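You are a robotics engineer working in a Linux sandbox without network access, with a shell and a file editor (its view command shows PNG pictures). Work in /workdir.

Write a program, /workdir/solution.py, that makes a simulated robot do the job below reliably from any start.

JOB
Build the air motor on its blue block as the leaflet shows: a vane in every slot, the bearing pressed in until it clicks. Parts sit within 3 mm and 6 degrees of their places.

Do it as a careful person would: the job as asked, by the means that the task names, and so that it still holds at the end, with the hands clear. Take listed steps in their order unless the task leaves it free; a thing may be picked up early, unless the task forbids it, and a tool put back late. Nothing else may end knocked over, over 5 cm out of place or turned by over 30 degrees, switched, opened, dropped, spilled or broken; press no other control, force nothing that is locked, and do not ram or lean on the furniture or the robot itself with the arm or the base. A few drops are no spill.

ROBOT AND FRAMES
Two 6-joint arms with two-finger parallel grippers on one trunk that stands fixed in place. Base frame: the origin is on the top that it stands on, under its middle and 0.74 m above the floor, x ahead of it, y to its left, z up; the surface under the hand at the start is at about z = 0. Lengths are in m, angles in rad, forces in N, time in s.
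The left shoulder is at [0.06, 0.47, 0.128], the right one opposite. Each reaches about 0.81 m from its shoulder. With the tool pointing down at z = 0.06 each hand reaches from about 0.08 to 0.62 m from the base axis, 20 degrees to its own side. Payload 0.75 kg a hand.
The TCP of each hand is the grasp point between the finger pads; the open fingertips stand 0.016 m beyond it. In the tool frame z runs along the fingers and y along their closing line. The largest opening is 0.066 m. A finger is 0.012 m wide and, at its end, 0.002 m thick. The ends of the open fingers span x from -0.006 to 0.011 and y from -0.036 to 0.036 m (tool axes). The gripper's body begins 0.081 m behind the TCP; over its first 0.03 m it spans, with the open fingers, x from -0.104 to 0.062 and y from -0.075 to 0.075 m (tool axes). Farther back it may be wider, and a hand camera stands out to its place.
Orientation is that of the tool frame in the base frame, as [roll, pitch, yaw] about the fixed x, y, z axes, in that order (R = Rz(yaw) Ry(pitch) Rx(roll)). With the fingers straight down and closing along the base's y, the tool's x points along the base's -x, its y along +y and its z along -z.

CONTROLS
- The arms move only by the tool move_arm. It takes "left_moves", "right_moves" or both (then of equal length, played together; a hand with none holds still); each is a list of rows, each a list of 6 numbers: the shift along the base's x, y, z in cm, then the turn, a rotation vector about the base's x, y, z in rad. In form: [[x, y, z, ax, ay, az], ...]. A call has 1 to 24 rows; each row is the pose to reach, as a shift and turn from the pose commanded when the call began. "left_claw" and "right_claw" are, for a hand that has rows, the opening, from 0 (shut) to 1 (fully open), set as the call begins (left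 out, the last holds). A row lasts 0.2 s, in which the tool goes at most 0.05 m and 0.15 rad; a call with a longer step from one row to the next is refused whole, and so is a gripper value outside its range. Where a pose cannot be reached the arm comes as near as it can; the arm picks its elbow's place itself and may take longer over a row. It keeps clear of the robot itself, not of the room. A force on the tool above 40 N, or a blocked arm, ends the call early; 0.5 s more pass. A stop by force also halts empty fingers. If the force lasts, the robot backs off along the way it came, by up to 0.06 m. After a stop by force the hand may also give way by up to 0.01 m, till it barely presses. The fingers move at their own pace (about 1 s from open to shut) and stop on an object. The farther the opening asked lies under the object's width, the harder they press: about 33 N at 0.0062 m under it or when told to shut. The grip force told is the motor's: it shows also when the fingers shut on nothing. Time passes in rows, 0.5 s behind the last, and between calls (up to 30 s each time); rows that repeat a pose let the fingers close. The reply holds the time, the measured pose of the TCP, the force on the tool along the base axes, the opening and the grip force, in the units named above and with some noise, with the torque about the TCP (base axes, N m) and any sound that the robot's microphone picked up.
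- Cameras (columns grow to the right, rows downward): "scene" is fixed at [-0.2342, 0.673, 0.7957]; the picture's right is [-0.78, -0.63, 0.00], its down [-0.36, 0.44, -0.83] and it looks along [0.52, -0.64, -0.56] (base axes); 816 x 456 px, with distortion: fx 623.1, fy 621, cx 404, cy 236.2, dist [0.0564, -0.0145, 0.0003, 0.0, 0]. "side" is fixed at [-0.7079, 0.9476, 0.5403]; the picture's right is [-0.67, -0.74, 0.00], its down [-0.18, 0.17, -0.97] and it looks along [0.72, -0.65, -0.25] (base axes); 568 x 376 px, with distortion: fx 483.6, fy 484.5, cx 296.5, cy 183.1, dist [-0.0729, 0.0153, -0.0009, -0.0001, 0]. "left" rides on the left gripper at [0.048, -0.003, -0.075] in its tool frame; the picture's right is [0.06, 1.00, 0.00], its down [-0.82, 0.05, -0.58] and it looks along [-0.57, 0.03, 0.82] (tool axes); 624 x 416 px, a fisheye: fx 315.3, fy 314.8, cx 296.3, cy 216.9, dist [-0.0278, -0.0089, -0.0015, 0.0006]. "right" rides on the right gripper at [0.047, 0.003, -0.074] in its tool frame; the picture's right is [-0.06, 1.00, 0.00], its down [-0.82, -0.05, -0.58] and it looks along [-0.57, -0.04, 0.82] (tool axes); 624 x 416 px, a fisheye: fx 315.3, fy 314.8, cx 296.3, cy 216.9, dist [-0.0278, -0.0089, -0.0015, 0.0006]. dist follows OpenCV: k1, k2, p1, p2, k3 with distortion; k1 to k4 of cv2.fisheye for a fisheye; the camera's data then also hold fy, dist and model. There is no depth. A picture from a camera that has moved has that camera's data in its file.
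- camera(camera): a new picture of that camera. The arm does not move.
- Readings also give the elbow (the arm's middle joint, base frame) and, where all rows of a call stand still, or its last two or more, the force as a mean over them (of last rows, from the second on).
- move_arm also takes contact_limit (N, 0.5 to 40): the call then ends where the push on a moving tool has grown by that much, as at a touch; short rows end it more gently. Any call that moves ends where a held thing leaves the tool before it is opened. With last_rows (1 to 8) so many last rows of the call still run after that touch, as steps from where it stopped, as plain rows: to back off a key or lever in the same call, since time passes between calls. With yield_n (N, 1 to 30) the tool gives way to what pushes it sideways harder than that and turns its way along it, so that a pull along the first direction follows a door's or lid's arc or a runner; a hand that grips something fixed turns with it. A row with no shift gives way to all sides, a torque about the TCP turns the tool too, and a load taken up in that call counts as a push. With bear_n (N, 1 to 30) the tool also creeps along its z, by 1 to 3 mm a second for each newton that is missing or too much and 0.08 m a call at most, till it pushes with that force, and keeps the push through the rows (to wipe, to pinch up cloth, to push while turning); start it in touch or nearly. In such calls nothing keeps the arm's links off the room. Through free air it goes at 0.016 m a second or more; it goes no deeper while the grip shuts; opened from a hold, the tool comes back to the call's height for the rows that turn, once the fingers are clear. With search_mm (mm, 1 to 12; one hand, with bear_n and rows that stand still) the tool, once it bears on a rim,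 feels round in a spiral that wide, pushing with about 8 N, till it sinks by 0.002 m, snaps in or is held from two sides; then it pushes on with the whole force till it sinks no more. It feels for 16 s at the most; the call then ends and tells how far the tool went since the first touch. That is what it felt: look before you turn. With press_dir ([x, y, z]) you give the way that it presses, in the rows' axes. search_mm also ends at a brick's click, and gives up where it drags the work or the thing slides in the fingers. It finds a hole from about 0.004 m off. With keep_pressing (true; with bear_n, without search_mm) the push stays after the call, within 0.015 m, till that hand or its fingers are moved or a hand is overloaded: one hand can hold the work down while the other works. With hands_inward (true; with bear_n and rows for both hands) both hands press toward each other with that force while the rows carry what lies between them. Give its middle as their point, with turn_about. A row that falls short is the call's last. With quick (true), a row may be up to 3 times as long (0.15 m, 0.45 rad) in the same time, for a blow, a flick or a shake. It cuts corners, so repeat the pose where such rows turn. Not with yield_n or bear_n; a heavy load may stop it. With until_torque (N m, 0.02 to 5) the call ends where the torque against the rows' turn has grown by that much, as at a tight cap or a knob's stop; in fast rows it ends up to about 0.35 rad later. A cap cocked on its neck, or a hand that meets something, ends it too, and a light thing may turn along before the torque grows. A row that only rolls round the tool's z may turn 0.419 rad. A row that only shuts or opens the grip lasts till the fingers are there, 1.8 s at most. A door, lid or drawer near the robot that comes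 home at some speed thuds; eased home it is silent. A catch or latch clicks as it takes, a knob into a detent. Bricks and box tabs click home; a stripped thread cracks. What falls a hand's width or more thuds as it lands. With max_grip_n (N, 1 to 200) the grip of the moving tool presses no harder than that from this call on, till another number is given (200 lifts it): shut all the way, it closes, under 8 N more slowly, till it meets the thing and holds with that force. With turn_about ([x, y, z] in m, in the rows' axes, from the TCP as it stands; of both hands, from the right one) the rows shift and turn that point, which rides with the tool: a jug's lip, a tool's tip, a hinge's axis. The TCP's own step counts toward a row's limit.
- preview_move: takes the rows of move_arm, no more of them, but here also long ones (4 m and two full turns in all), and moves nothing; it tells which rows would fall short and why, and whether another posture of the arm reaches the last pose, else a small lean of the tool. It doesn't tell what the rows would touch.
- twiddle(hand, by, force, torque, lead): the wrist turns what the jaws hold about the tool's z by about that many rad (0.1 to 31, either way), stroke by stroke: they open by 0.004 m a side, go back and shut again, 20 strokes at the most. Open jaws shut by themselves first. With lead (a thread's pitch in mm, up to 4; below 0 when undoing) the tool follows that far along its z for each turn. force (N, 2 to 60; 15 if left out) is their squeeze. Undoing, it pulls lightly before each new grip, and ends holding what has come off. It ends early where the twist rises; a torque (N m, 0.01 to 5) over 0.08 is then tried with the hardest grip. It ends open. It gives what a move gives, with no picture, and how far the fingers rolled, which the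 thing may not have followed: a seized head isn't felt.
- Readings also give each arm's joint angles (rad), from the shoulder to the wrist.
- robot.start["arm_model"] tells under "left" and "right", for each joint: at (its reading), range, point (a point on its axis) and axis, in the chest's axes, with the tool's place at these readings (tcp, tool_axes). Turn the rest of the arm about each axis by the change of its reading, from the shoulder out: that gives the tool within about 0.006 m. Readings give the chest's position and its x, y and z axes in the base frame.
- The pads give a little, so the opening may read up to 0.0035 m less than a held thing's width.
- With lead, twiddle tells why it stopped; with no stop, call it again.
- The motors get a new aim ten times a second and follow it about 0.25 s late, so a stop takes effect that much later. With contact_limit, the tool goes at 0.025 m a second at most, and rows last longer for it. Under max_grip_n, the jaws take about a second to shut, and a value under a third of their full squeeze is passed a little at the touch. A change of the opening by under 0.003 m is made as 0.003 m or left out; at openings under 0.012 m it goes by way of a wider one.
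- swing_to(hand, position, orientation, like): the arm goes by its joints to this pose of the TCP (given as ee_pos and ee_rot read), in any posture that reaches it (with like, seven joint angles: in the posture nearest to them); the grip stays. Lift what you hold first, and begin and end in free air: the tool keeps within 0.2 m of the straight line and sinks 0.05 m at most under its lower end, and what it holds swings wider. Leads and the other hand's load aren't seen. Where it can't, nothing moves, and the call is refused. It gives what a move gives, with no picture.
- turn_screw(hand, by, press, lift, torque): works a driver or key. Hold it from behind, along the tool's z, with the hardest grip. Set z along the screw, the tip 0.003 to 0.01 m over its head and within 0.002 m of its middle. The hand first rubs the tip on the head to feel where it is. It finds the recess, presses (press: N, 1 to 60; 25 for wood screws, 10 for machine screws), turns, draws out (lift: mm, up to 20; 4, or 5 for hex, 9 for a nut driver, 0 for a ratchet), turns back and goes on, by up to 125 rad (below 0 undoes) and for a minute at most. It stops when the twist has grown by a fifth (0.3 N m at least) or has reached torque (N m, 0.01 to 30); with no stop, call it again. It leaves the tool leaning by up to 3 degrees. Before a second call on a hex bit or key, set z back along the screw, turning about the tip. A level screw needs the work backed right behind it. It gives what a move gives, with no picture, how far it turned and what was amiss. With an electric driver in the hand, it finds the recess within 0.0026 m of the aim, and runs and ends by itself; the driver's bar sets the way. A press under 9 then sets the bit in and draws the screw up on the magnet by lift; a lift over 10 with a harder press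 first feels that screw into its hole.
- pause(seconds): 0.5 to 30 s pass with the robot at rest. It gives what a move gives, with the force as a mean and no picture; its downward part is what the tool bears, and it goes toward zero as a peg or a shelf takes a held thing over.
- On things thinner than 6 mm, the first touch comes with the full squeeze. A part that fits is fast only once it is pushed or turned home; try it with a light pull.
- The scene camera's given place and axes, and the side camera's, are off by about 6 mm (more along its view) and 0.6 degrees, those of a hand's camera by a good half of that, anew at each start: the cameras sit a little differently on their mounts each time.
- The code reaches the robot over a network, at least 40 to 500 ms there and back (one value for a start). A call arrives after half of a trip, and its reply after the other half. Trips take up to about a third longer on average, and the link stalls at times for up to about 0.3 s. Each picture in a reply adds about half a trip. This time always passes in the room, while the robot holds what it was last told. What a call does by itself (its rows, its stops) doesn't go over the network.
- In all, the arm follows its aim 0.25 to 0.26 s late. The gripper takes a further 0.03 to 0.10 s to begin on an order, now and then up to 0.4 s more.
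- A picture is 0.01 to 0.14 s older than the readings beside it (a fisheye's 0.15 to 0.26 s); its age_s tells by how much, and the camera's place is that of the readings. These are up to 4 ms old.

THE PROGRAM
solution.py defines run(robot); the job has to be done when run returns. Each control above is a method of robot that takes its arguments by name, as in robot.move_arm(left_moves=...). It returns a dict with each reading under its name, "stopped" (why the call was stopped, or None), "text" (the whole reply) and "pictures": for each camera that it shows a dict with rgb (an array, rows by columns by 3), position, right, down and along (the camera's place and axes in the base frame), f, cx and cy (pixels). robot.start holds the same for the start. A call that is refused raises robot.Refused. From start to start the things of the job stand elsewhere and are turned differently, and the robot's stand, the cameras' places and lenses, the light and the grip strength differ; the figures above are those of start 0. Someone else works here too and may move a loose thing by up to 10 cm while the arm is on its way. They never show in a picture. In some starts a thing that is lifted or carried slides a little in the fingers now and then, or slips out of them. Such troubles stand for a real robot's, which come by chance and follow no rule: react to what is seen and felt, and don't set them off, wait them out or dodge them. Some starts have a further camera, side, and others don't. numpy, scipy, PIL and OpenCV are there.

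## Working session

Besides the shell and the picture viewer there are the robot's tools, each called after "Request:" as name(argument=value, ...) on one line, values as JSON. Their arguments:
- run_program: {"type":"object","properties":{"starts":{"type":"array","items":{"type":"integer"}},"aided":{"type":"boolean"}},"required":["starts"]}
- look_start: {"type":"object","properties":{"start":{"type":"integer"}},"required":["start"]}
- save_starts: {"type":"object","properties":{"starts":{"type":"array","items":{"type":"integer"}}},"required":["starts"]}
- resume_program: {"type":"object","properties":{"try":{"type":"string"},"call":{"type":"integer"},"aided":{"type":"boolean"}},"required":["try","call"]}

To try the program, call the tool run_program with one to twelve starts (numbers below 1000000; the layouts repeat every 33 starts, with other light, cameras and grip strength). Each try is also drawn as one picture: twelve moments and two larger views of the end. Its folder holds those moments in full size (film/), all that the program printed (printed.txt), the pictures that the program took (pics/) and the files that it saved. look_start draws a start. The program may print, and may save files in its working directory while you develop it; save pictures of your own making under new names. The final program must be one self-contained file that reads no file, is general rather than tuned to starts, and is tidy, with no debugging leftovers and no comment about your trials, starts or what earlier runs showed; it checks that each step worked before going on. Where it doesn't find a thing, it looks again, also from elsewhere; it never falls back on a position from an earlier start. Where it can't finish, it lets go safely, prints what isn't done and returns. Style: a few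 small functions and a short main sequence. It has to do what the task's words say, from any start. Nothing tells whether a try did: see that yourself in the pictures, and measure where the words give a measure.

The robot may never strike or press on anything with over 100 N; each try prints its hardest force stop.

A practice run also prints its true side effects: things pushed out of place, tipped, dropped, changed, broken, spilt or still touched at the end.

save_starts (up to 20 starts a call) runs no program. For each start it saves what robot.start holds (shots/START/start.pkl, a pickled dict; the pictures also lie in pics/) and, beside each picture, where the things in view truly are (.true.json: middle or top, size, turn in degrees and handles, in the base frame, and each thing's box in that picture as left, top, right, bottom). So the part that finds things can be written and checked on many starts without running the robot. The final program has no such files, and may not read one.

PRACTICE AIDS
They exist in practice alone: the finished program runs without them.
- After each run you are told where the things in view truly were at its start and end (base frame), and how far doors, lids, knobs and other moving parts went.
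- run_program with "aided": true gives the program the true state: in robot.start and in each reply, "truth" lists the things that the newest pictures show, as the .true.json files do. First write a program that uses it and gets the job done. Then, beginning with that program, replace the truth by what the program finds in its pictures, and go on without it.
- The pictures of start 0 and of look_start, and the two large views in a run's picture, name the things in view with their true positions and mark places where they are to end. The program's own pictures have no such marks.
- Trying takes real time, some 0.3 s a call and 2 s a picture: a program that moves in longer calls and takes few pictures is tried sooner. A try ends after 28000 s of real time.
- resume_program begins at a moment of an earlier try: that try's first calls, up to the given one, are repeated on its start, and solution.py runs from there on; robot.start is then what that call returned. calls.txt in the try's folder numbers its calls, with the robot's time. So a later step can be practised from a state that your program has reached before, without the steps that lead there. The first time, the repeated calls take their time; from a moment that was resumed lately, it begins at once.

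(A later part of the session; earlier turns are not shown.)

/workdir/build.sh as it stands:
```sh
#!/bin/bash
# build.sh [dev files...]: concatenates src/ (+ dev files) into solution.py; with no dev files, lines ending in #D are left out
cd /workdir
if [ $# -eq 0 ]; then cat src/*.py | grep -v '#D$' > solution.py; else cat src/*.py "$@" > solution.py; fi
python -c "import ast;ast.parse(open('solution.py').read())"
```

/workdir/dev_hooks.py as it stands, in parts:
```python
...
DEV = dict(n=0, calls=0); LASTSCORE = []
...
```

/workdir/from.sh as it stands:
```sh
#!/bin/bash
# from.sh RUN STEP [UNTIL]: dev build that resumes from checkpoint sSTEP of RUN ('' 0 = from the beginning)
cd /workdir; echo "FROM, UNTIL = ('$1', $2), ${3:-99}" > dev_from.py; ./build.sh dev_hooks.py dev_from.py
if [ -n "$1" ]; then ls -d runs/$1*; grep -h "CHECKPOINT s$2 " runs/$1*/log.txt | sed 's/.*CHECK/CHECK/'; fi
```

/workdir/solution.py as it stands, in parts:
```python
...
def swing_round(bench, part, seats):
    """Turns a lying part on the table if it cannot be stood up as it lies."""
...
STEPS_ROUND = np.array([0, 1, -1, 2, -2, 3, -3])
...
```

```bash
cd /workdir && grep -v -E "s (move_arm|camera)$" runs/090_start317/calls.txt | head; grep -v -E "s (move_arm|camera)$" runs/090_start319/calls.txt | head; cat runs/090_start317/printed.txt; wc -l runs/090_start3*/calls.txt; grep -h "STOPPED" runs/08[1-9]*/log.txt | sed -E 's/\[[0-9]+ c[0-9]+\] ?//g' | cut -c1-200
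```

```text
329 570.6 s preview_move
368 638.4 s preview_move
403 697.5 s preview_move
600 1023.0 s preview_move
165 408.2 s preview_move
297 645.6 s preview_move
332 714.4 s preview_move
367 784.8 s preview_move
562 1173.2 s preview_move
   333 runs/090_start313/calls.txt
   697 runs/090_start314/calls.txt
   603 runs/090_start315/calls.txt
   761 runs/090_start316/calls.txt
   649 runs/090_start317/calls.txt
   664 runs/090_start318/calls.txt
   862 runs/090_start319/calls.txt
   657 runs/090_start320/calls.txt
   631 runs/090_start321/calls.txt
   812 runs/090_start322/calls.txt
   618 runs/090_start323/calls.txt
   695 runs/090_start324/calls.txt
  7982 total
STOPPED stopped in row 6 (left hand): the held thing left the tool; the commanded pose is now the measured one
STOPPED stopped in row 7 (left hand): the held thing left the tool; the commanded pose is now the measured one
STOPPED stopped in row 6 (left hand): the held thing left the tool; the commanded pose is now the measured one
STOPPED short [-1.57 -0.01  2.09  0.01  1.02 -0.18] [-1.61 -0.14  2.31  0.02  0.72 -0.22]
STOPPED stopped in row 1 (left hand): the force on the tool passed its limit at 40 N (the readings are from after the stop); the commanded pose is now the measured one
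STOPPED stopped in row 1 (right hand): the force on the tool passed its limit at 40 N (the readings are from after the stop); the commanded pose is now the measured one
STOPPED stopped in row 6 (right hand): the held thing left the tool; the commanded pose is now the measured one
STOPPED stopped in row 1 (right hand): the force on the tool passed its limit at 40 N (the readings are from after the stop); the commanded pose is now the measured one
STOPPED stopped in row 1 (right hand): the held thing left the tool; the commanded pose is now the measured one
STOPPED stopped in row 6 (right hand): the held thing left the tool; the commanded pose is now the measured one
```

View /workdir/runs/090_start317/film.png

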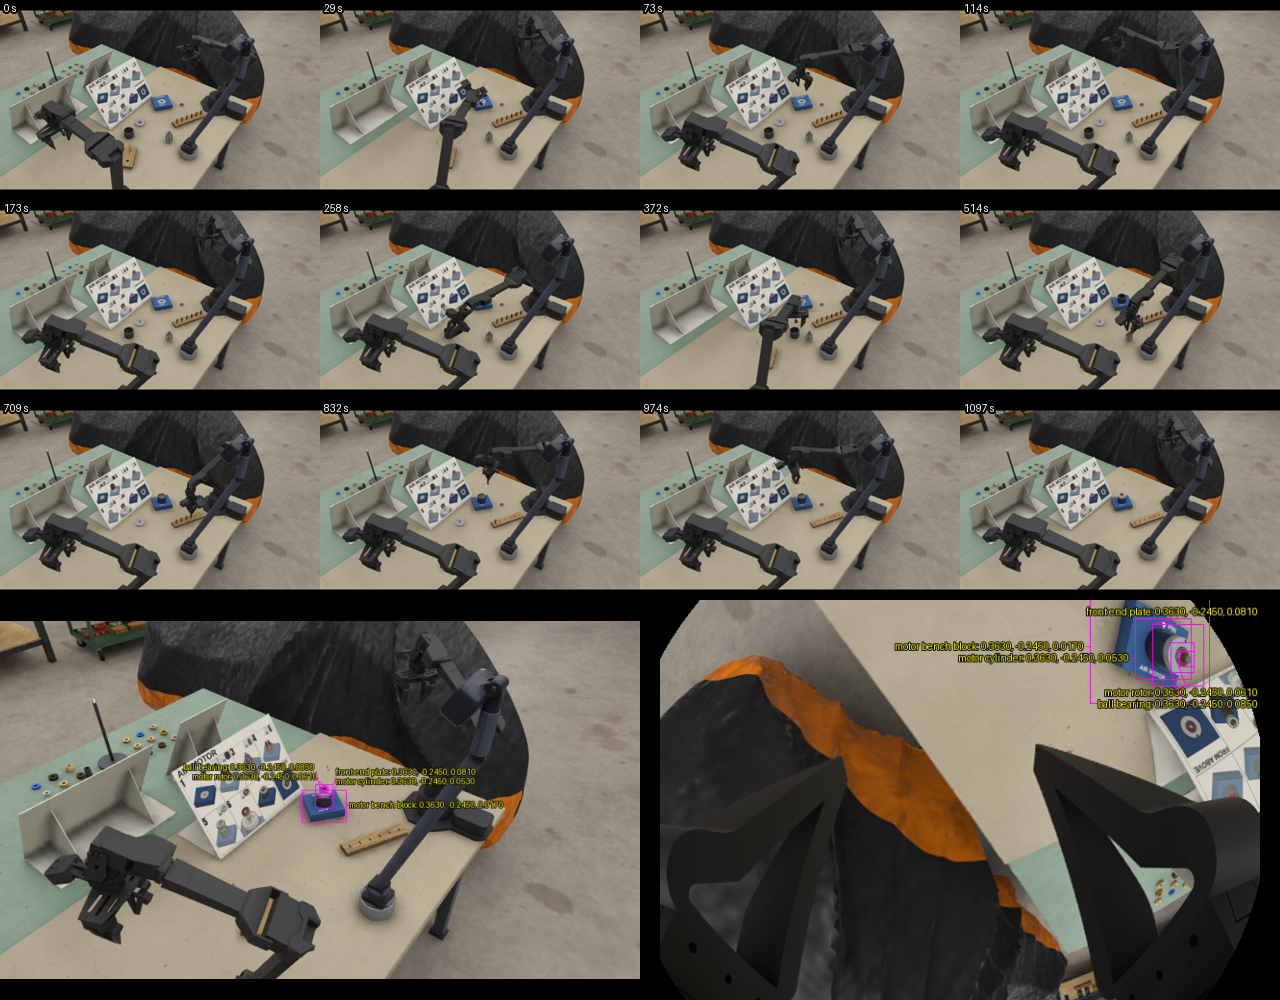

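```bash
cd /workdir && for f in $(grep -l "passed its limit" runs/07[0-9]*/log.txt runs/08[0-9]*/log.txt); do echo == $f; sed -E 's/\[[0-9]+ c[0-9]+\] ?//g; s/ +/ /g' $f | grep -B4 -A3 "passed its limit" | cut -c1-170; done
```

```text
== runs/072_start49/log.txt
push 10.0 [ 0.6 -0.62 6.92] [-3.56 -2.06 0.97] [-1.3, 1.0, 13.8] [-0. -7. 0. -1. -9. 5.] ['pin [-1 24 56] -91/1']
push 12.5 [ 0.62 -0.6 6.92] [-3.7 -2.31 1.74] [2.3, -5.1, 18.3] [ 0. -8. -1. -1. -10. 5.] ['pin [-1 24 56] -90/1']
push 15.0 [ 0.62 -0.59 6.9 ] [-3.53 -2.51 0.63] [-1.1, 0.7, 19.7] [ 0. -9. -2. -0. -10. 4.] ['pin [-1 24 56] -91/1']
push 17.5 [ 0.72 -0.52 6.38] [-1.18 -4.34 -0.78] [0.4, -0.6, 21.0] [ 1. -10. -3. -0. -11. 4.] ['pin [-1 24 55] -90/1']
STOPPED stopped in row 1 (left hand): the force on the tool passed its limit at 40 N (the readings are from after the stop); the commanded pose is now the measured one
push 20.0 [-0.05 1.55 3.66] [ 3.75 -0.97 -2. ] [-1.8, 2.0, -0.7] [ 0. -10. -4. 2. -11. 4.] ['pin [-1 24 53] -91/1']
push 20.0 [0.33 1.25 2.96] [ 1.36 -5.72 -2.8 ] [2.5, -5.2, 20.4] [ -0. -10. -4. 2. -11. 4.] ['pin [ 0 24 52] -91/0']
push 20.0 [0.46 1.04 2.72] [ 0.95 -6.02 -3.23] [2.4, -3.6, 21.6] [ -0. -13. -1. 5. -13. 5.] ['pin [ 0 24 52] -91/0']
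== runs/080_start245/log.txt
 down [-0.04 -1.21 11.83 8.31 0.25] 8.1 true [-5. -2. 0.] tilt 26
 down [-1.02 -1.77 5.26 10.72 3.34] 9.3 true [-5. -2. -0.] tilt 10
 down [-1.18 -2.17 4.97 23.27 9.15] 13.6 true [-5. -2. 0.] tilt 10
 down [-1.3 -2.54 4.77 19.85 2.12] 23.4 true [-5. -2. 0.] tilt 10
STOPPED stopped in row 1 (right hand): the force on the tool passed its limit at 56 N (the readings are from after the stop); the commanded pose is now the measured one
END 1083 2953 cam 551 move 2128 cpu 232 ['cyl [ 0 1 53] 0/0', 'pin [ 1 25 48] 124/1', 'rot [ 1 0 61] -180/0', [(52, 15.7, 0), (52, 15.8, 0), (52, 17.1, 0)]]
== runs/082_start254/log.txt
push 15.0 [-0.47 -0.43 3.32] [-10.7 7.09 2.94] [0.1, 5.0, 20.7] [ 3. -13. 8. -12. 1. 6.] ['pin [ 1 26 52] -89/3']
push 17.5 [-0.67 -0.04 2.52] [-5.56 10.69 1.94] [-3.7, 11.4, 17.8] [ 5. -15. 10. -19. -2. 8.] ['pin [ 1 26 52] -89/3']
push 17.5 [-0.57 -0.16 2.32] [1.86 2.29 7.35] [-4.7, 15.3, 20.0] [ 7. -16. 9. -26. -1. 11.] ['pin [ 1 26 51] -89/3']
push 20.0 [-0.39 -0.13 2.08] [-1.63 -1.88 5.42] [6.9, -8.2, 36.6] [ 6. -15. 6. -27. 4. 7.] ['pin [ 1 26 51] -89/3']
STOPPED stopped in row 1 (left hand): the force on the tool passed its limit at 40 N (the readings are from after the stop); the commanded pose is now the measured one
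push 22.5 [-0.54 0.4 1.76] [ 1.6 -3.03 -4.21] [-2.0, 6.8, -1.1] [ 5. -16. 6. -26. 4. 3.] ['pin [ 1 26 51] -90/2']
push 25.0 [-1.76 2.87 -1.18] [-10.74 29.72 22.38] [9.2, -13.3, 29.1] [ 5. -16. 6. -26. 4. 3.] ['pin [ 0 25 48] -87/1']
eased [-1.16 2.08 2.65] [-12.28 28.69 23.09] [-2.9, 10.0, -3.7] ['pin [ 0 25 48] -87/1']
== runs/084_start277/log.txt
push 15.0 [-0.21 -0.28 1.6 ] [-2.9 -7.25 1.49] [0.9, 6.5, 22.5] [ 10. -12. 7. -19. -11. -5.] ['pin [ 0 24 49] -114/1']
push 17.5 [-0.17 -0.38 1.52] [ 1.56 -4.06 2.21] [6.7, 12.7, 27.8] [ 12. -14. 8. -24. -12. -3.] ['pin [ 0 24 49] -114/1']
push 20.0 [-0.12 -0.25 1.32] [-1.05 -1.92 2.94] [-11.6, -4.0, 20.0] [ 12. -17. 10. -25. -14. -5.] ['pin [ 0 24 49] -114/1']
push 22.5 [-0.05 -0.17 1.11] [-1.33 -0.19 3.49] [-3.0, 4.4, 27.8] [ 12. -17. 9. -26. -12. -6.] ['pin [ 0 24 49] -114/1']
STOPPED stopped in row 1 (right hand): the force on the tool passed its limit at 40 N (the readings are from after the stop); the commanded pose is now the measured one
push 25.0 [ 0.4 -0.49 0.2 ] [-2.99 -3.57 2.5 ] [3.8, 4.0, 2.4] [ 12. -17. 7. -27. -9. -7.] ['pin [ 0 24 48] -114/0']
push 25.0 [ 0.18 -1.77 -0.32] [-17.63 -20.81 14.11] [12.4, 17.4, 29.8] [ 13. -17. 7. -27. -9. -7.] ['pin [ 0 24 48] -114/1']
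eased [-0.08 -1.48 0.08] [-15.27 -22.45 21.32] [-6.1, -5.2, -3.3] ['pin [ 0 24 48] -113/1']
== runs/088_start275/log.txt
push 20.0 [-0.43 -0. 2.42] [ 5.75 -1.06 4.47] [5.5, 12.1, 32.5] [ 4. -11. 6. 7. -6. 3.] ['pin [-1 25 51] -146/3']
push 22.5 [-0.46 0.17 1.83] [ 2.65 1.91 -6.8 ] [-4.3, -3.4, 22.1] [ 4. -14. 9. 8. -9. 1.] ['pin [-1 25 51] -147/3']
push 25.0 [-0.41 0.47 0.56] [3.36 3.15 4.01] [0.4, 3.6, 28.4] [ 4. -15. 9. 10. -8. 4.] ['pin [-1 25 49] -146/2']
push 25.0 [-0.18 0.52 -0.68] [ 3.72 3.56 -7.61] [-7.0, -5.4, 25.0] [ 3. -15. 9. 13. -9. 0.] ['pin [-1 25 48] -147/2']
STOPPED stopped in row 1 (right hand): the force on the tool passed its limit at 40 N (the readings are from after the stop); the commanded pose is now the measured one
push 25.0 [-0.83 2.05 -0.54] [ 8.51 0.91 -0.19] [-1.0, -0.5, -1.6] [ 2. -14. 7. 16. -8. 4.] ['pin [ 0 25 48] -147/1']
eased [-1.64 1.3 -0.56] [ 8.29 9.62 -9.95] [4.6, 6.5, -1.4] ['pin [ 0 26 48] -147/2']
eased [-1.67 1.18 -0.61] [ 6.46 6.41 -9.45] [4.8, 8.8, -0.5] ['pin [ 0 25 48] -147/2']
```

```bash
cd /workdir && cat > dev_swing.py <<'E'

_fetch = fetch
def fetch(bench, part, seats):
    if part.lying and part is bench.rotor and not DEV.get('troubles') and not DEV.get('swung'):
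        DEV['swung'] = True
        keep = STEPS_ROUND.copy(); STEPS_ROUND[:] = [2, -2, 2, -2, 1, -1, 1]
        try: swing_round(bench, part, seats)
        finally: STEPS_ROUND[:] = keep
    return _fetch(bench, part, seats)
E
./from.sh '' 0 && ./build.sh dev_hooks.py dev_from.py dev_swing.py && tail -12 solution.py
```

```text
    except Exception: print(traceback.format_exc())
    print('END', DEV['calls'], round(time.time() - t0), 'cam', round(DEV.get('camera', 0)), 'move', round(DEV.get('move_arm', 0)), 'cpu', round(time.process_time()), in_motor())
FROM, UNTIL = ('', 0), 99

_fetch = fetch
def fetch(bench, part, seats):
    if part.lying and part is bench.rotor and not DEV.get('troubles') and not DEV.get('swung'):
        DEV['swung'] = True
        keep = STEPS_ROUND.copy(); STEPS_ROUND[:] = [2, -2, 2, -2, 1, -1, 1]
        try: swing_round(bench, part, seats)
        finally: STEPS_ROUND[:] = keep
    return _fetch(bench, part, seats)
```

Request:
run_program(starts=[313,325,326,327,328,329,330,331,332,333,334,336], aided=true)

```text
start 313: the program ran to its end; ended at 1387 s after 705 calls; force stops 0; side effects: none; picture: runs/091_start313/film.png
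truly, at the start (base frame, m): motor bench block middle [0.247, 0.091, 0.017], turned -88.0 degrees; motor cylinder middle [0.448, 0.089, 0.023], turned -174.0 degrees; dowel pin middle [0.276, 0.226, 0.039], turned -77.0 degrees; motor rotor middle [0.364, 0.058, 0.042], turned -120.0 degrees; rotor vane middle [0.091, -0.107, 0.028], turned 27.0 degrees; rotor vane middle [0.107, -0.139, 0.028], turned 27.0 degrees; rotor vane middle [0.124, -0.171, 0.028], turned 27.0 degrees; rotor vane middle [0.14, -0.203, 0.028], turned 27.0 degrees; rotor vane middle [0.157, -0.235, 0.028], turned 27.0 degrees; rotor vane middle [0.173, -0.266, 0.028], turned 27.0 degrees; front end plate middle [0.297, -0.117, 0.006], turned 157.0 degrees; ball bearing middle [0.128, -0.036, 0.004], turned 1.0 degrees; rotor holder middle [0.267, 0.263, 0.01], turned -77.0 degrees; vane holder middle [0.132, -0.187, 0.009], turned -63.0 degrees; air motor leaflet middle [0.619, -0.047, 0.133], turned -88.0 degrees
truly, at the end (base frame, m): motor bench block middle [0.247, 0.091, 0.017], turned -88.0 degrees; motor cylinder middle [0.247, 0.09, 0.053], turned -87.0 degrees; dowel pin middle [0.271, 0.092, 0.048], turned -179.0 degrees; motor rotor middle [0.247, 0.091, 0.061], turned -146.0 degrees; rotor vane middle [0.233, 0.098, 0.052], turned -23.0 degrees; rotor vane middle [0.246, 0.108, 0.052], turned 97.0 degrees; rotor vane middle [0.234, 0.083, 0.052], turned 36.0 degrees; rotor vane middle [0.259, 0.099, 0.052], turned 35.0 degrees; rotor vane middle [0.261, 0.085, 0.052], turned -25.0 degrees; rotor vane middle [0.248, 0.077, 0.052], turned 96.0 degrees; front end plate middle [0.247, 0.091, 0.081], turned -89.0 degrees; ball bearing middle [0.247, 0.091, 0.085], turned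 60.0 degrees; rotor holder middle [0.267, 0.262, 0.01], turned -77.0 degrees

start 325: the program ran to its end; ended at 1202 s after 613 calls; force stops 0; side effects: none; picture: runs/091_start325/film.png
truly, at the start (base frame, m): motor bench block middle [0.182, -0.015, 0.017], turned 90.0 degrees; motor cylinder middle [0.046, 0.155, 0.023], turned 156.0 degrees; dowel pin middle [0.303, 0.236, 0.039], turned -70.0 degrees; motor rotor middle [0.345, 0.151, 0.042], turned 10.0 degrees; rotor vane middle [0.254, -0.139, 0.028], turned -25.0 degrees; rotor vane middle [0.239, -0.172, 0.028], turned -25.0 degrees; rotor vane middle [0.224, -0.205, 0.028], turned -25.0 degrees; rotor vane middle [0.209, -0.237, 0.028], turned -25.0 degrees; rotor vane middle [0.194, -0.27, 0.028], turned -25.0 degrees; rotor vane middle [0.178, -0.303, 0.028], turned -25.0 degrees; front end plate middle [0.341, 0.018, 0.006], turned 56.0 degrees; ball bearing middle [0.349, -0.318, 0.004], turned 36.0 degrees; vane holder middle [0.216, -0.221, 0.009], turned -115.0 degrees; rotor holder middle [0.29, 0.272, 0.01], turned -70.0 degrees; air motor leaflet middle [0.575, -0.124, 0.133], turned -95.0 degrees
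truly, at the end (base frame, m): motor bench block middle [0.182, -0.015, 0.017], turned 90.0 degrees; motor cylinder middle [0.182, -0.015, 0.053], turned 90.0 degrees; dowel pin middle [0.157, -0.015, 0.048], turned -31.0 degrees; motor rotor middle [0.182, -0.015, 0.061], turned -32.0 degrees; rotor vane middle [0.17, -0.007, 0.052], turned 147.0 degrees; rotor vane middle [0.169, -0.022, 0.052], turned 29.0 degrees; rotor vane middle [0.183, -0.001, 0.052], turned 88.0 degrees; rotor vane middle [0.182, -0.029, 0.052], turned 88.0 degrees; rotor vane middle [0.196, -0.007, 0.052], turned -152.0 degrees; rotor vane middle [0.194, -0.022, 0.052], turned -32.0 degrees; front end plate middle [0.182, -0.015, 0.081], turned 90.0 degrees; ball bearing middle [0.182, -0.015, 0.085], turned 67.0 degrees; rotor holder middle [0.291, 0.27, 0.01], turned -70.0 degrees

start 326: the program ran to its end; ended at 1249 s after 634 calls; force stops 0; side effects: none; picture: runs/091_start326/film.png
truly, at the start (base frame, m): motor bench block middle [0.177, 0.034, 0.017], turned 163.0 degrees; motor cylinder middle [0.394, 0.058, 0.023], turned -16.0 degrees; dowel pin middle [0.119, 0.25, 0.039], turned -84.0 degrees; motor rotor middle [0.108, 0.177, 0.042], turned 30.0 degrees; rotor vane middle [0.083, -0.087, 0.028], turned 30.0 degrees; rotor vane middle [0.101, -0.118, 0.028], turned 30.0 degrees; rotor vane middle [0.119, -0.149, 0.028], turned 30.0 degrees; rotor vane middle [0.138, -0.18, 0.028], turned 30.0 degrees; rotor vane middle [0.156, -0.211, 0.028], turned 30.0 degrees; rotor vane middle [0.174, -0.243, 0.028], turned 30.0 degrees; front end plate middle [0.297, -0.153, 0.006], turned 13.0 degrees; ball bearing middle [0.31, -0.345, 0.004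], turned 137.0 degrees; air motor leaflet middle [0.57, 0.093, 0.133], turned -90.0 degrees; vane holder middle [0.128, -0.165, 0.009], turned -60.0 degrees; rotor holder middle [0.115, 0.288, 0.01], turned -84.0 degrees
truly, at the end (base frame, m): motor bench block middle [0.177, 0.034, 0.017], turned 163.0 degrees; motor cylinder middle [0.177, 0.034, 0.053], turned 163.0 degrees; dowel pin middle [0.17, 0.01, 0.048], turned 43.0 degrees; motor rotor middle [0.176, 0.034, 0.061], turned 165.0 degrees; rotor vane middle [0.173, 0.048, 0.052], turned 104.0 degrees; rotor vane middle [0.186, 0.044, 0.052], turned 44.0 degrees; rotor vane middle [0.19, 0.03, 0.052], turned 164.0 degrees; rotor vane middle [0.161, 0.038, 0.052], turned -16.0 degrees; rotor vane middle [0.18, 0.019, 0.052], turned 104.0 degrees; rotor vane middle [0.167, 0.024, 0.052], turned 44.0 degrees; front end plate middle [0.176, 0.034, 0.081], turned 164.0 degrees; ball bearing middle [0.176, 0.034, 0.085], turned -150.0 degrees; rotor holder middle [0.115, 0.287, 0.01], turned -84.0 degrees

start 327: the program ran to its end; ended at 1389 s after 632 calls; force stops 1, the hardest at 40 N; side effects: none; picture: runs/091_start327/film.png
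truly, at the start (base frame, m): motor bench block middle [0.18, 0.068, 0.017], turned -103.0 degrees; motor cylinder middle [0.321, -0.006, 0.023], turned -8.0 degrees; dowel pin middle [0.206, 0.246, 0.039], turned -82.0 degrees; motor rotor middle [0.382, 0.1, 0.042], turned -61.0 degrees; rotor vane middle [0.218, -0.163, 0.028], turned -34.0 degrees; rotor vane middle [0.198, -0.193, 0.028], turned -34.0 degrees; rotor vane middle [0.178, -0.223, 0.028], turned -34.0 degrees; rotor vane middle [0.158, -0.253, 0.028], turned -34.0 degrees; rotor vane middle [0.138, -0.283, 0.028], turned -34.0 degrees; rotor vane middle [0.118, -0.313, 0.028], turned -34.0 degrees; front end plate middle [0.341, -0.267, 0.006], turned -62.0 degrees; ball bearing middle [0.394, 0.026, 0.004], turned -35.0 degrees; vane holder middle [0.168, -0.238, 0.009], turned -124.0 degrees; air motor leaflet middle [0.592, 0.051, 0.133], turned -89.0 degrees; rotor holder middle [0.201, 0.283, 0.01], turned -82.0 degrees
truly, at the end (base frame, m): motor bench block middle [0.18, 0.068, 0.017], turned -103.0 degrees; motor cylinder middle [0.18, 0.068, 0.053], turned -102.0 degrees; dowel pin middle [0.204, 0.063, 0.048], turned 168.0 degrees; motor rotor middle [0.448, 0.13, 0.02], turned -66.0 degrees; rotor vane middle [0.218, -0.163, 0.028], turned -34.0 degrees; rotor vane middle [0.198, -0.193, 0.028], turned -34.0 degrees; rotor vane middle [0.178, -0.223, 0.028], turned -34.0 degrees; rotor vane middle [0.158, -0.253, 0.028], turned -34.0 degrees; rotor vane middle [0.138, -0.283, 0.028], turned -34.0 degrees; rotor vane middle [0.118, -0.313, 0.028], turned -34.0 degrees; front end plate middle [0.341, -0.267, 0.006], turned -62.0 degrees; ball bearing middle [0.394, 0.026, 0.004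], turned -35.0 degrees; rotor holder middle [0.201, 0.283, 0.01], turned -82.0 degrees

start 328: the program ran to its end; ended at 1234 s after 739 calls; force stops 0; side effects: none; picture: runs/091_start328/film.png
truly, at the start (base frame, m): motor bench block middle [0.221, -0.144, 0.017], turned 132.0 degrees; motor cylinder middle [0.357, -0.359, 0.023], turned 115.0 degrees; dowel pin middle [0.28, 0.05, 0.039], turned -89.0 degrees; motor rotor middle [0.368, 0.077, 0.042], turned -152.0 degrees; rotor vane middle [0.249, -0.333, 0.028], turned -11.0 degrees; rotor vane middle [0.242, -0.368, 0.028], turned -11.0 degrees; rotor vane middle [0.236, -0.403, 0.028], turned -11.0 degrees; rotor vane middle [0.229, -0.439, 0.028], turned -11.0 degrees; rotor vane middle [0.222, -0.474, 0.028], turned -11.0 degrees; rotor vane middle [0.215, -0.509, 0.028], turned -11.0 degrees; front end plate middle [0.411, -0.133, 0.006], turned 75.0 degrees; ball bearing middle [0.339, -0.277, 0.004], turned -74.0 degrees; vane holder middle [0.232, -0.421, 0.009], turned -101.0 degrees; fuse stand middle [0.275, 0.69, 0.007], turned 0.0 degrees; air motor leaflet middle [0.595, -0.226, 0.133], turned -87.0 degrees
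truly, at the end (base frame, m): motor bench block middle [0.221, -0.144, 0.017], turned 132.0 degrees; motor cylinder middle [0.221, -0.144, 0.053], turned 131.0 degrees; dowel pin middle [0.202, -0.16, 0.048], turned -105.0 degrees; motor rotor middle [0.221, -0.144, 0.061], turned -51.0 degrees; rotor vane middle [0.215, -0.158, 0.052], turned 67.0 degrees; rotor vane middle [0.231, -0.157, 0.052], turned 126.0 degrees; rotor vane middle [0.226, -0.13, 0.052], turned 67.0 degrees; rotor vane middle [0.235, -0.142, 0.052], turned -173.0 degrees; rotor vane middle [0.206, -0.146, 0.052], turned -173.0 degrees; rotor vane middle [0.211, -0.132, 0.052], turned -53.0 degrees; front end plate middle [0.221, -0.144, 0.081], turned 131.0 degrees; ball bearing middle [0.221, -0.144, 0.085], turned -31.0 degrees; vane holder middle [0.237, -0.421, 0.009], turned -100.0 degrees; fuse stand middle [0.275, 0.69, 0.007], turned 0.0 degrees

start 329: the program ran to its end; ended at 1147 s after 642 calls; force stops 0; side effects: none; picture: runs/091_start329/film.png
truly, at the start (base frame, m): motor bench block middle [0.373, -0.225, 0.017], turned 8.0 degrees; motor cylinder middle [0.411, -0.1, 0.023], turned 23.0 degrees; dowel pin middle [0.387, 0.162, 0.039], turned -94.0 degrees; motor rotor middle [0.192, 0.019, 0.042], turned -164.0 degrees; rotor vane middle [0.087, -0.19, 0.028], turned 32.0 degrees; rotor vane middle [0.106, -0.221, 0.028], turned 32.0 degrees; rotor vane middle [0.125, -0.251, 0.028], turned 32.0 degrees; rotor vane middle [0.144, -0.282, 0.028], turned 32.0 degrees; rotor vane middle [0.163, -0.313, 0.028], turned 32.0 degrees; rotor vane middle [0.182, -0.343, 0.028], turned 32.0 degrees; front end plate middle [0.322, 0.051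, 0.006], turned -53.0 degrees; ball bearing middle [0.278, -0.122, 0.004], turned -43.0 degrees; vane holder middle [0.134, -0.267, 0.009], turned -58.0 degrees; rotor holder middle [0.39, 0.2, 0.01], turned -94.0 degrees; fuse stand middle [0.275, 0.79, 0.007], turned 0.0 degrees
truly, at the end (base frame, m): motor bench block middle [0.373, -0.225, 0.017], turned 8.0 degrees; motor cylinder middle [0.374, -0.225, 0.053], turned 8.0 degrees; dowel pin middle [0.37, -0.201, 0.048], turned 157.0 degrees; motor rotor middle [0.373, -0.225, 0.061], turned -120.0 degrees; rotor vane middle [0.38, -0.238, 0.052], turned 117.0 degrees; rotor vane middle [0.387, -0.225, 0.052], turned 177.0 degrees; rotor vane middle [0.366, -0.238, 0.052], turned 57.0 degrees; rotor vane middle [0.381, -0.212, 0.052], turned -124.0 degrees; rotor vane middle [0.359, -0.225, 0.052], turned -2.0 degrees; rotor vane middle [0.366, -0.213, 0.052], turned -62.0 degrees; front end plate middle [0.373, -0.225, 0.081], turned 8.0 degrees; ball bearing middle [0.373, -0.225, 0.085], turned -94.0 degrees; fuse stand middle [0.275, 0.79, 0.007], turned 0.0 degrees; vane holder middle [0.135, -0.264, 0.009], turned -58.0 degrees

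start 330: the program ran to its end; ended at 1215 s after 661 calls; force stops 0; side effects: none; picture: runs/091_start330/film.png
truly, at the start (base frame, m): motor bench block middle [0.304, -0.149, 0.017], turned 176.0 degrees; motor cylinder middle [0.36, -0.006, 0.023], turned 37.0 degrees; dowel pin middle [0.164, 0.082, 0.039], turned -120.0 degrees; motor rotor middle [0.117, -0.018, 0.042], turned -88.0 degrees; rotor vane middle [0.266, -0.291, 0.028], turned 23.0 degrees; rotor vane middle [0.279, -0.324, 0.028], turned 23.0 degrees; rotor vane middle [0.293, -0.357, 0.028], turned 23.0 degrees; rotor vane middle [0.307, -0.391, 0.028], turned 23.0 degrees; rotor vane middle [0.321, -0.424, 0.028], turned 23.0 degrees; rotor vane middle [0.335, -0.457, 0.028], turned 23.0 degrees; front end plate middle [0.127, -0.32, 0.006], turned 47.0 degrees; ball bearing middle [0.512, -0.399, 0.004], turned 157.0 degrees; vane holder middle [0.3, -0.374, 0.009], turned -67.0 degrees; fuse stand middle [0.275, 0.74, 0.007], turned 0.0 degrees; air motor leaflet middle [0.565, -0.068, 0.133], turned -88.0 degrees
truly, at the end (base frame, m): motor bench block middle [0.304, -0.149, 0.017], turned 176.0 degrees; motor cylinder middle [0.304, -0.149, 0.053], turned 175.0 degrees; dowel pin middle [0.302, -0.173, 0.048], turned -126.0 degrees; motor rotor middle [0.304, -0.149, 0.061], turned -124.0 degrees; rotor vane middle [0.298, -0.136, 0.052], turned -65.0 degrees; rotor vane middle [0.312, -0.137, 0.052], turned 55.0 degrees; rotor vane middle [0.288, -0.148, 0.052], turned -5.0 degrees; rotor vane middle [0.317, -0.15, 0.052], turned 176.0 degrees; rotor vane middle [0.296, -0.16, 0.052], turned 56.0 degrees; rotor vane middle [0.31, -0.161,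 0.052], turned 116.0 degrees; front end plate middle [0.304, -0.148, 0.081], turned 177.0 degrees; ball bearing middle [0.304, -0.148, 0.085], turned -150.0 degrees; vane holder middle [0.305, -0.377, 0.009], turned -67.0 degrees; fuse stand middle [0.275, 0.74, 0.007], turned 0.0 degrees

start 331: the program ran to its end; ended at 1417 s after 656 calls; force stops 0; side effects: none; picture: runs/091_start331/film.png
truly, at the start (base frame, m): motor bench block middle [0.155, 0.015, 0.017], turned -52.0 degrees; motor cylinder middle [0.305, -0.106, 0.023], turned -164.0 degrees; dowel pin middle [0.285, 0.052, 0.039], turned -96.0 degrees; motor rotor middle [0.203, 0.165, 0.02], turned -98.0 degrees; rotor vane middle [0.313, -0.281, 0.028], turned -11.0 degrees; rotor vane middle [0.306, -0.317, 0.028], turned -11.0 degrees; rotor vane middle [0.299, -0.352, 0.028], turned -11.0 degrees; rotor vane middle [0.293, -0.387, 0.028], turned -11.0 degrees; rotor vane middle [0.286, -0.423, 0.028], turned -11.0 degrees; rotor vane middle [0.28, -0.458, 0.028], turned -11.0 degrees; front end plate middle [0.4, -0.215, 0.006], turned -116.0 degrees; ball bearing middle [0.167, -0.269, 0.004], turned 124.0 degrees; vane holder middle [0.296, -0.37, 0.009], turned -101.0 degrees; fuse stand middle [0.275, 0.79, 0.007], turned 0.0 degrees
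truly, at the end (base frame, m): motor bench block middle [0.155, 0.015, 0.017], turned -52.0 degrees; motor cylinder middle [0.155, 0.015, 0.053], turned -51.0 degrees; dowel pin middle [0.174, 0.03, 0.048], turned -173.0 degrees; motor rotor middle [0.155, 0.015, 0.061], turned -51.0 degrees; rotor vane middle [0.16, 0.029, 0.052], turned 70.0 degrees; rotor vane middle [0.169, 0.017, 0.052], turned -172.0 degrees; rotor vane middle [0.146, 0.026, 0.052], turned 129.0 degrees; rotor vane middle [0.163, 0.004, 0.052], turned 128.0 degrees; rotor vane middle [0.14, 0.013, 0.052], turned 8.0 degrees; rotor vane middle [0.149, 0.002, 0.052], turned 69.0 degrees; front end plate middle [0.154, 0.015, 0.081], turned -53.0 degrees; ball bearing middle [0.154, 0.015, 0.085], turned 129.0 degrees; vane holder middle [0.298, -0.371, 0.009], turned -99.0 degrees; fuse stand middle [0.275, 0.79, 0.007], turned 0.0 degrees

start 332: the program ran to its end; ended at 1166 s after 624 calls; force stops 0; side effects: none; picture: runs/091_start332/film.png
truly, at the start (base frame, m): motor bench block middle [0.391, -0.175, 0.017], turned -9.0 degrees; motor cylinder middle [0.167, 0.115, 0.023], turned -35.0 degrees; dowel pin middle [0.294, 0.171, 0.039], turned -76.0 degrees; motor rotor middle [0.203, 0.005, 0.042], turned -158.0 degrees; rotor vane middle [0.196, -0.077, 0.028], turned 21.0 degrees; rotor vane middle [0.209, -0.111, 0.028], turned 21.0 degrees; rotor vane middle [0.221, -0.144, 0.028], turned 21.0 degrees; rotor vane middle [0.234, -0.178, 0.028], turned 21.0 degrees; rotor vane middle [0.247, -0.211, 0.028], turned 21.0 degrees; rotor vane middle [0.26, -0.245, 0.028], turned 21.0 degrees; front end plate middle [0.329, -0.348, 0.006], turned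 44.0 degrees; ball bearing middle [0.393, 0.038, 0.004], turned -54.0 degrees; rotor holder middle [0.285, 0.208, 0.01], turned -76.0 degrees; vane holder middle [0.228, -0.161, 0.009], turned -69.0 degrees
truly, at the end (base frame, m): motor bench block middle [0.391, -0.175, 0.017], turned -9.0 degrees; motor cylinder middle [0.391, -0.175, 0.053], turned -9.0 degrees; dowel pin middle [0.395, -0.151, 0.048], turned 171.0 degrees; motor rotor middle [0.391, -0.175, 0.061], turned 174.0 degrees; rotor vane middle [0.382, -0.187, 0.052], turned 53.0 degrees; rotor vane middle [0.397, -0.189, 0.052], turned 113.0 degrees; rotor vane middle [0.377, -0.174, 0.052], turned -7.0 degrees; rotor vane middle [0.405, -0.177, 0.052], turned 174.0 degrees; rotor vane middle [0.385, -0.162, 0.052], turned -65.0 degrees; rotor vane middle [0.399, -0.164, 0.052], turned 53.0 degrees; front end plate middle [0.391, -0.175, 0.081], turned -9.0 degrees; ball bearing middle [0.391, -0.175, 0.085], turned -64.0 degrees

start 333: the program ran to its end; ended at 1127 s after 639 calls; force stops 0; side effects: none; picture: runs/091_start333/film.png
truly, at the start (base frame, m): motor bench block middle [0.208, 0.001, 0.017], turned 85.0 degrees; motor cylinder middle [0.088, 0.166, 0.023], turned 28.0 degrees; dowel pin middle [0.21, 0.255, 0.039], turned -103.0 degrees; motor rotor middle [0.326, 0.108, 0.042], turned -131.0 degrees; rotor vane middle [0.052, -0.161, 0.028], turned 31.0 degrees; rotor vane middle [0.071, -0.192, 0.028], turned 31.0 degrees; rotor vane middle [0.089, -0.222, 0.028], turned 31.0 degrees; rotor vane middle [0.108, -0.253, 0.028], turned 31.0 degrees; rotor vane middle [0.126, -0.284, 0.028], turned 31.0 degrees; rotor vane middle [0.145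, -0.315, 0.028], turned 31.0 degrees; front end plate middle [0.248, -0.207, 0.006], turned 157.0 degrees; ball bearing middle [0.282, -0.099, 0.004], turned 35.0 degrees; rotor holder middle [0.219, 0.293, 0.01], turned -103.0 degrees; air motor leaflet middle [0.491, -0.061, 0.133], turned -88.0 degrees; vane holder middle [0.098, -0.238, 0.009], turned -59.0 degrees
truly, at the end (base frame, m): motor bench block middle [0.208, 0.001, 0.017], turned 85.0 degrees; motor cylinder middle [0.208, 0.001, 0.053], turned 85.0 degrees; dowel pin middle [0.183, 0.003, 0.048], turned -64.0 degrees; motor rotor middle [0.208, 0.001, 0.061], turned -156.0 degrees; rotor vane middle [0.219, -0.007, 0.052], turned 144.0 degrees; front end plate middle [0.208, 0.001, 0.081], turned 86.0 degrees; ball bearing middle [0.208, 0.001, 0.085], turned 32.0 degrees; rotor holder middle [0.219, 0.292, 0.01], turned -103.0 degrees

start 334: the program ran to its end; ended at 1421 s after 724 calls; force stops 0; side effects: none; picture: runs/091_start334/film.png
truly, at the start (base frame, m): motor bench block middle [0.16, -0.153, 0.017], turned 112.0 degrees; motor cylinder middle [0.16, 0.153, 0.023], turned 180.0 degrees; dowel pin middle [0.07, 0.217, 0.039], turned -56.0 degrees; motor rotor middle [0.085, 0.098, 0.042], turned -174.0 degrees; rotor vane middle [0.044, -0.094, 0.028], turned -1.0 degrees; rotor vane middle [0.043, -0.13, 0.028], turned -1.0 degrees; rotor vane middle [0.043, -0.166, 0.028], turned -1.0 degrees; rotor vane middle [0.042, -0.202, 0.028], turned -1.0 degrees; rotor vane middle [0.041, -0.238, 0.028], turned -1.0 degrees; rotor vane middle [0.041, -0.274, 0.028], turned -1.0 degrees; front end plate middle [-0.115, -0.004, 0.006], turned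 -42.0 degrees; ball bearing middle [0.21, 0.01, 0.004], turned -135.0 degrees; air motor leaflet middle [0.358, -0.049, 0.133], turned -88.0 degrees; rod handle leaflet middle [0.706, 0.32, 0.113], turned 90.0 degrees; vane holder middle [0.042, -0.184, 0.009], turned -91.0 degrees
truly, at the end (base frame, m): motor bench block middle [0.16, -0.153, 0.017], turned 112.0 degrees; motor cylinder middle [0.159, -0.153, 0.053], turned 111.0 degrees; dowel pin middle [0.137, -0.162, 0.048], turned 54.0 degrees; motor rotor middle [0.16, -0.153, 0.061], turned 171.0 degrees; rotor vane middle [0.15, -0.165, 0.052], turned -127.0 degrees; rotor vane middle [0.155, -0.14, 0.052], turned 111.0 degrees; rotor vane middle [0.165, -0.166, 0.052], turned -69.0 degrees; rotor vane middle [0.168, -0.142, 0.052], turned -128.0 degrees; rotor vane middle [0.173, -0.155, 0.052], turned 171.0 degrees; front end plate middle [0.16, -0.153, 0.081], turned 111.0 degrees; ball bearing middle [0.16, -0.153, 0.085], turned -111.0 degrees

start 336: the program ran to its end; ended at 1372 s after 743 calls; force stops 0; side effects: none; picture: runs/091_start336/film.png
truly, at the start (base frame, m): motor bench block middle [0.136, -0.108, 0.017], turned 164.0 degrees; motor cylinder middle [0.232, 0.04, 0.023], turned -34.0 degrees; dowel pin middle [0.201, 0.16, 0.039], turned -126.0 degrees; motor rotor middle [0.306, 0.167, 0.02], turned 58.0 degrees; rotor vane middle [0.297, -0.277, 0.028], turned 15.0 degrees; rotor vane middle [0.306, -0.312, 0.028], turned 15.0 degrees; rotor vane middle [0.316, -0.347, 0.028], turned 15.0 degrees; rotor vane middle [0.325, -0.381, 0.028], turned 15.0 degrees; rotor vane middle [0.334, -0.416, 0.028], turned 15.0 degrees; rotor vane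 middle [0.343, -0.451, 0.028], turned 15.0 degrees; front end plate middle [0.403, -0.121, 0.006], turned 126.0 degrees; ball bearing middle [0.429, -0.379, 0.004], turned -16.0 degrees; vane holder middle [0.32, -0.364, 0.009], turned -75.0 degrees; air motor leaflet middle [0.587, -0.136, 0.133], turned -93.0 degrees; rotor holder middle [0.223, 0.191, 0.01], turned -126.0 degrees; fuse stand middle [0.275, 0.79, 0.007], turned 0.0 degrees
truly, at the end (base frame, m): motor bench block middle [0.136, -0.108, 0.017], turned 164.0 degrees; motor cylinder middle [0.136, -0.108, 0.053], turned 164.0 degrees; dowel pin middle [0.129, -0.132, 0.048], turned -137.0 degrees; motor rotor middle [0.136, -0.108, 0.061], turned -135.0 degrees; rotor vane middle [0.146, -0.098, 0.052], turned -135.0 degrees; rotor vane middle [0.132, -0.093, 0.052], turned -76.0 degrees; rotor vane middle [0.121, -0.104, 0.052], turned -15.0 degrees; rotor vane middle [0.149, -0.112, 0.052], turned 164.0 degrees; rotor vane middle [0.14, -0.122, 0.052], turned 107.0 degrees; rotor vane middle [0.125, -0.118, 0.052], turned 44.0 degrees; front end plate middle [0.136, -0.107, 0.081], turned 164.0 degrees; ball bearing middle [0.136, -0.107, 0.085], turned 58.0 degrees; vane holder middle [0.325, -0.369, 0.009], turned -75.0 degrees; fuse stand middle [0.275, 0.79, 0.007], turned 0.0 degrees
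```

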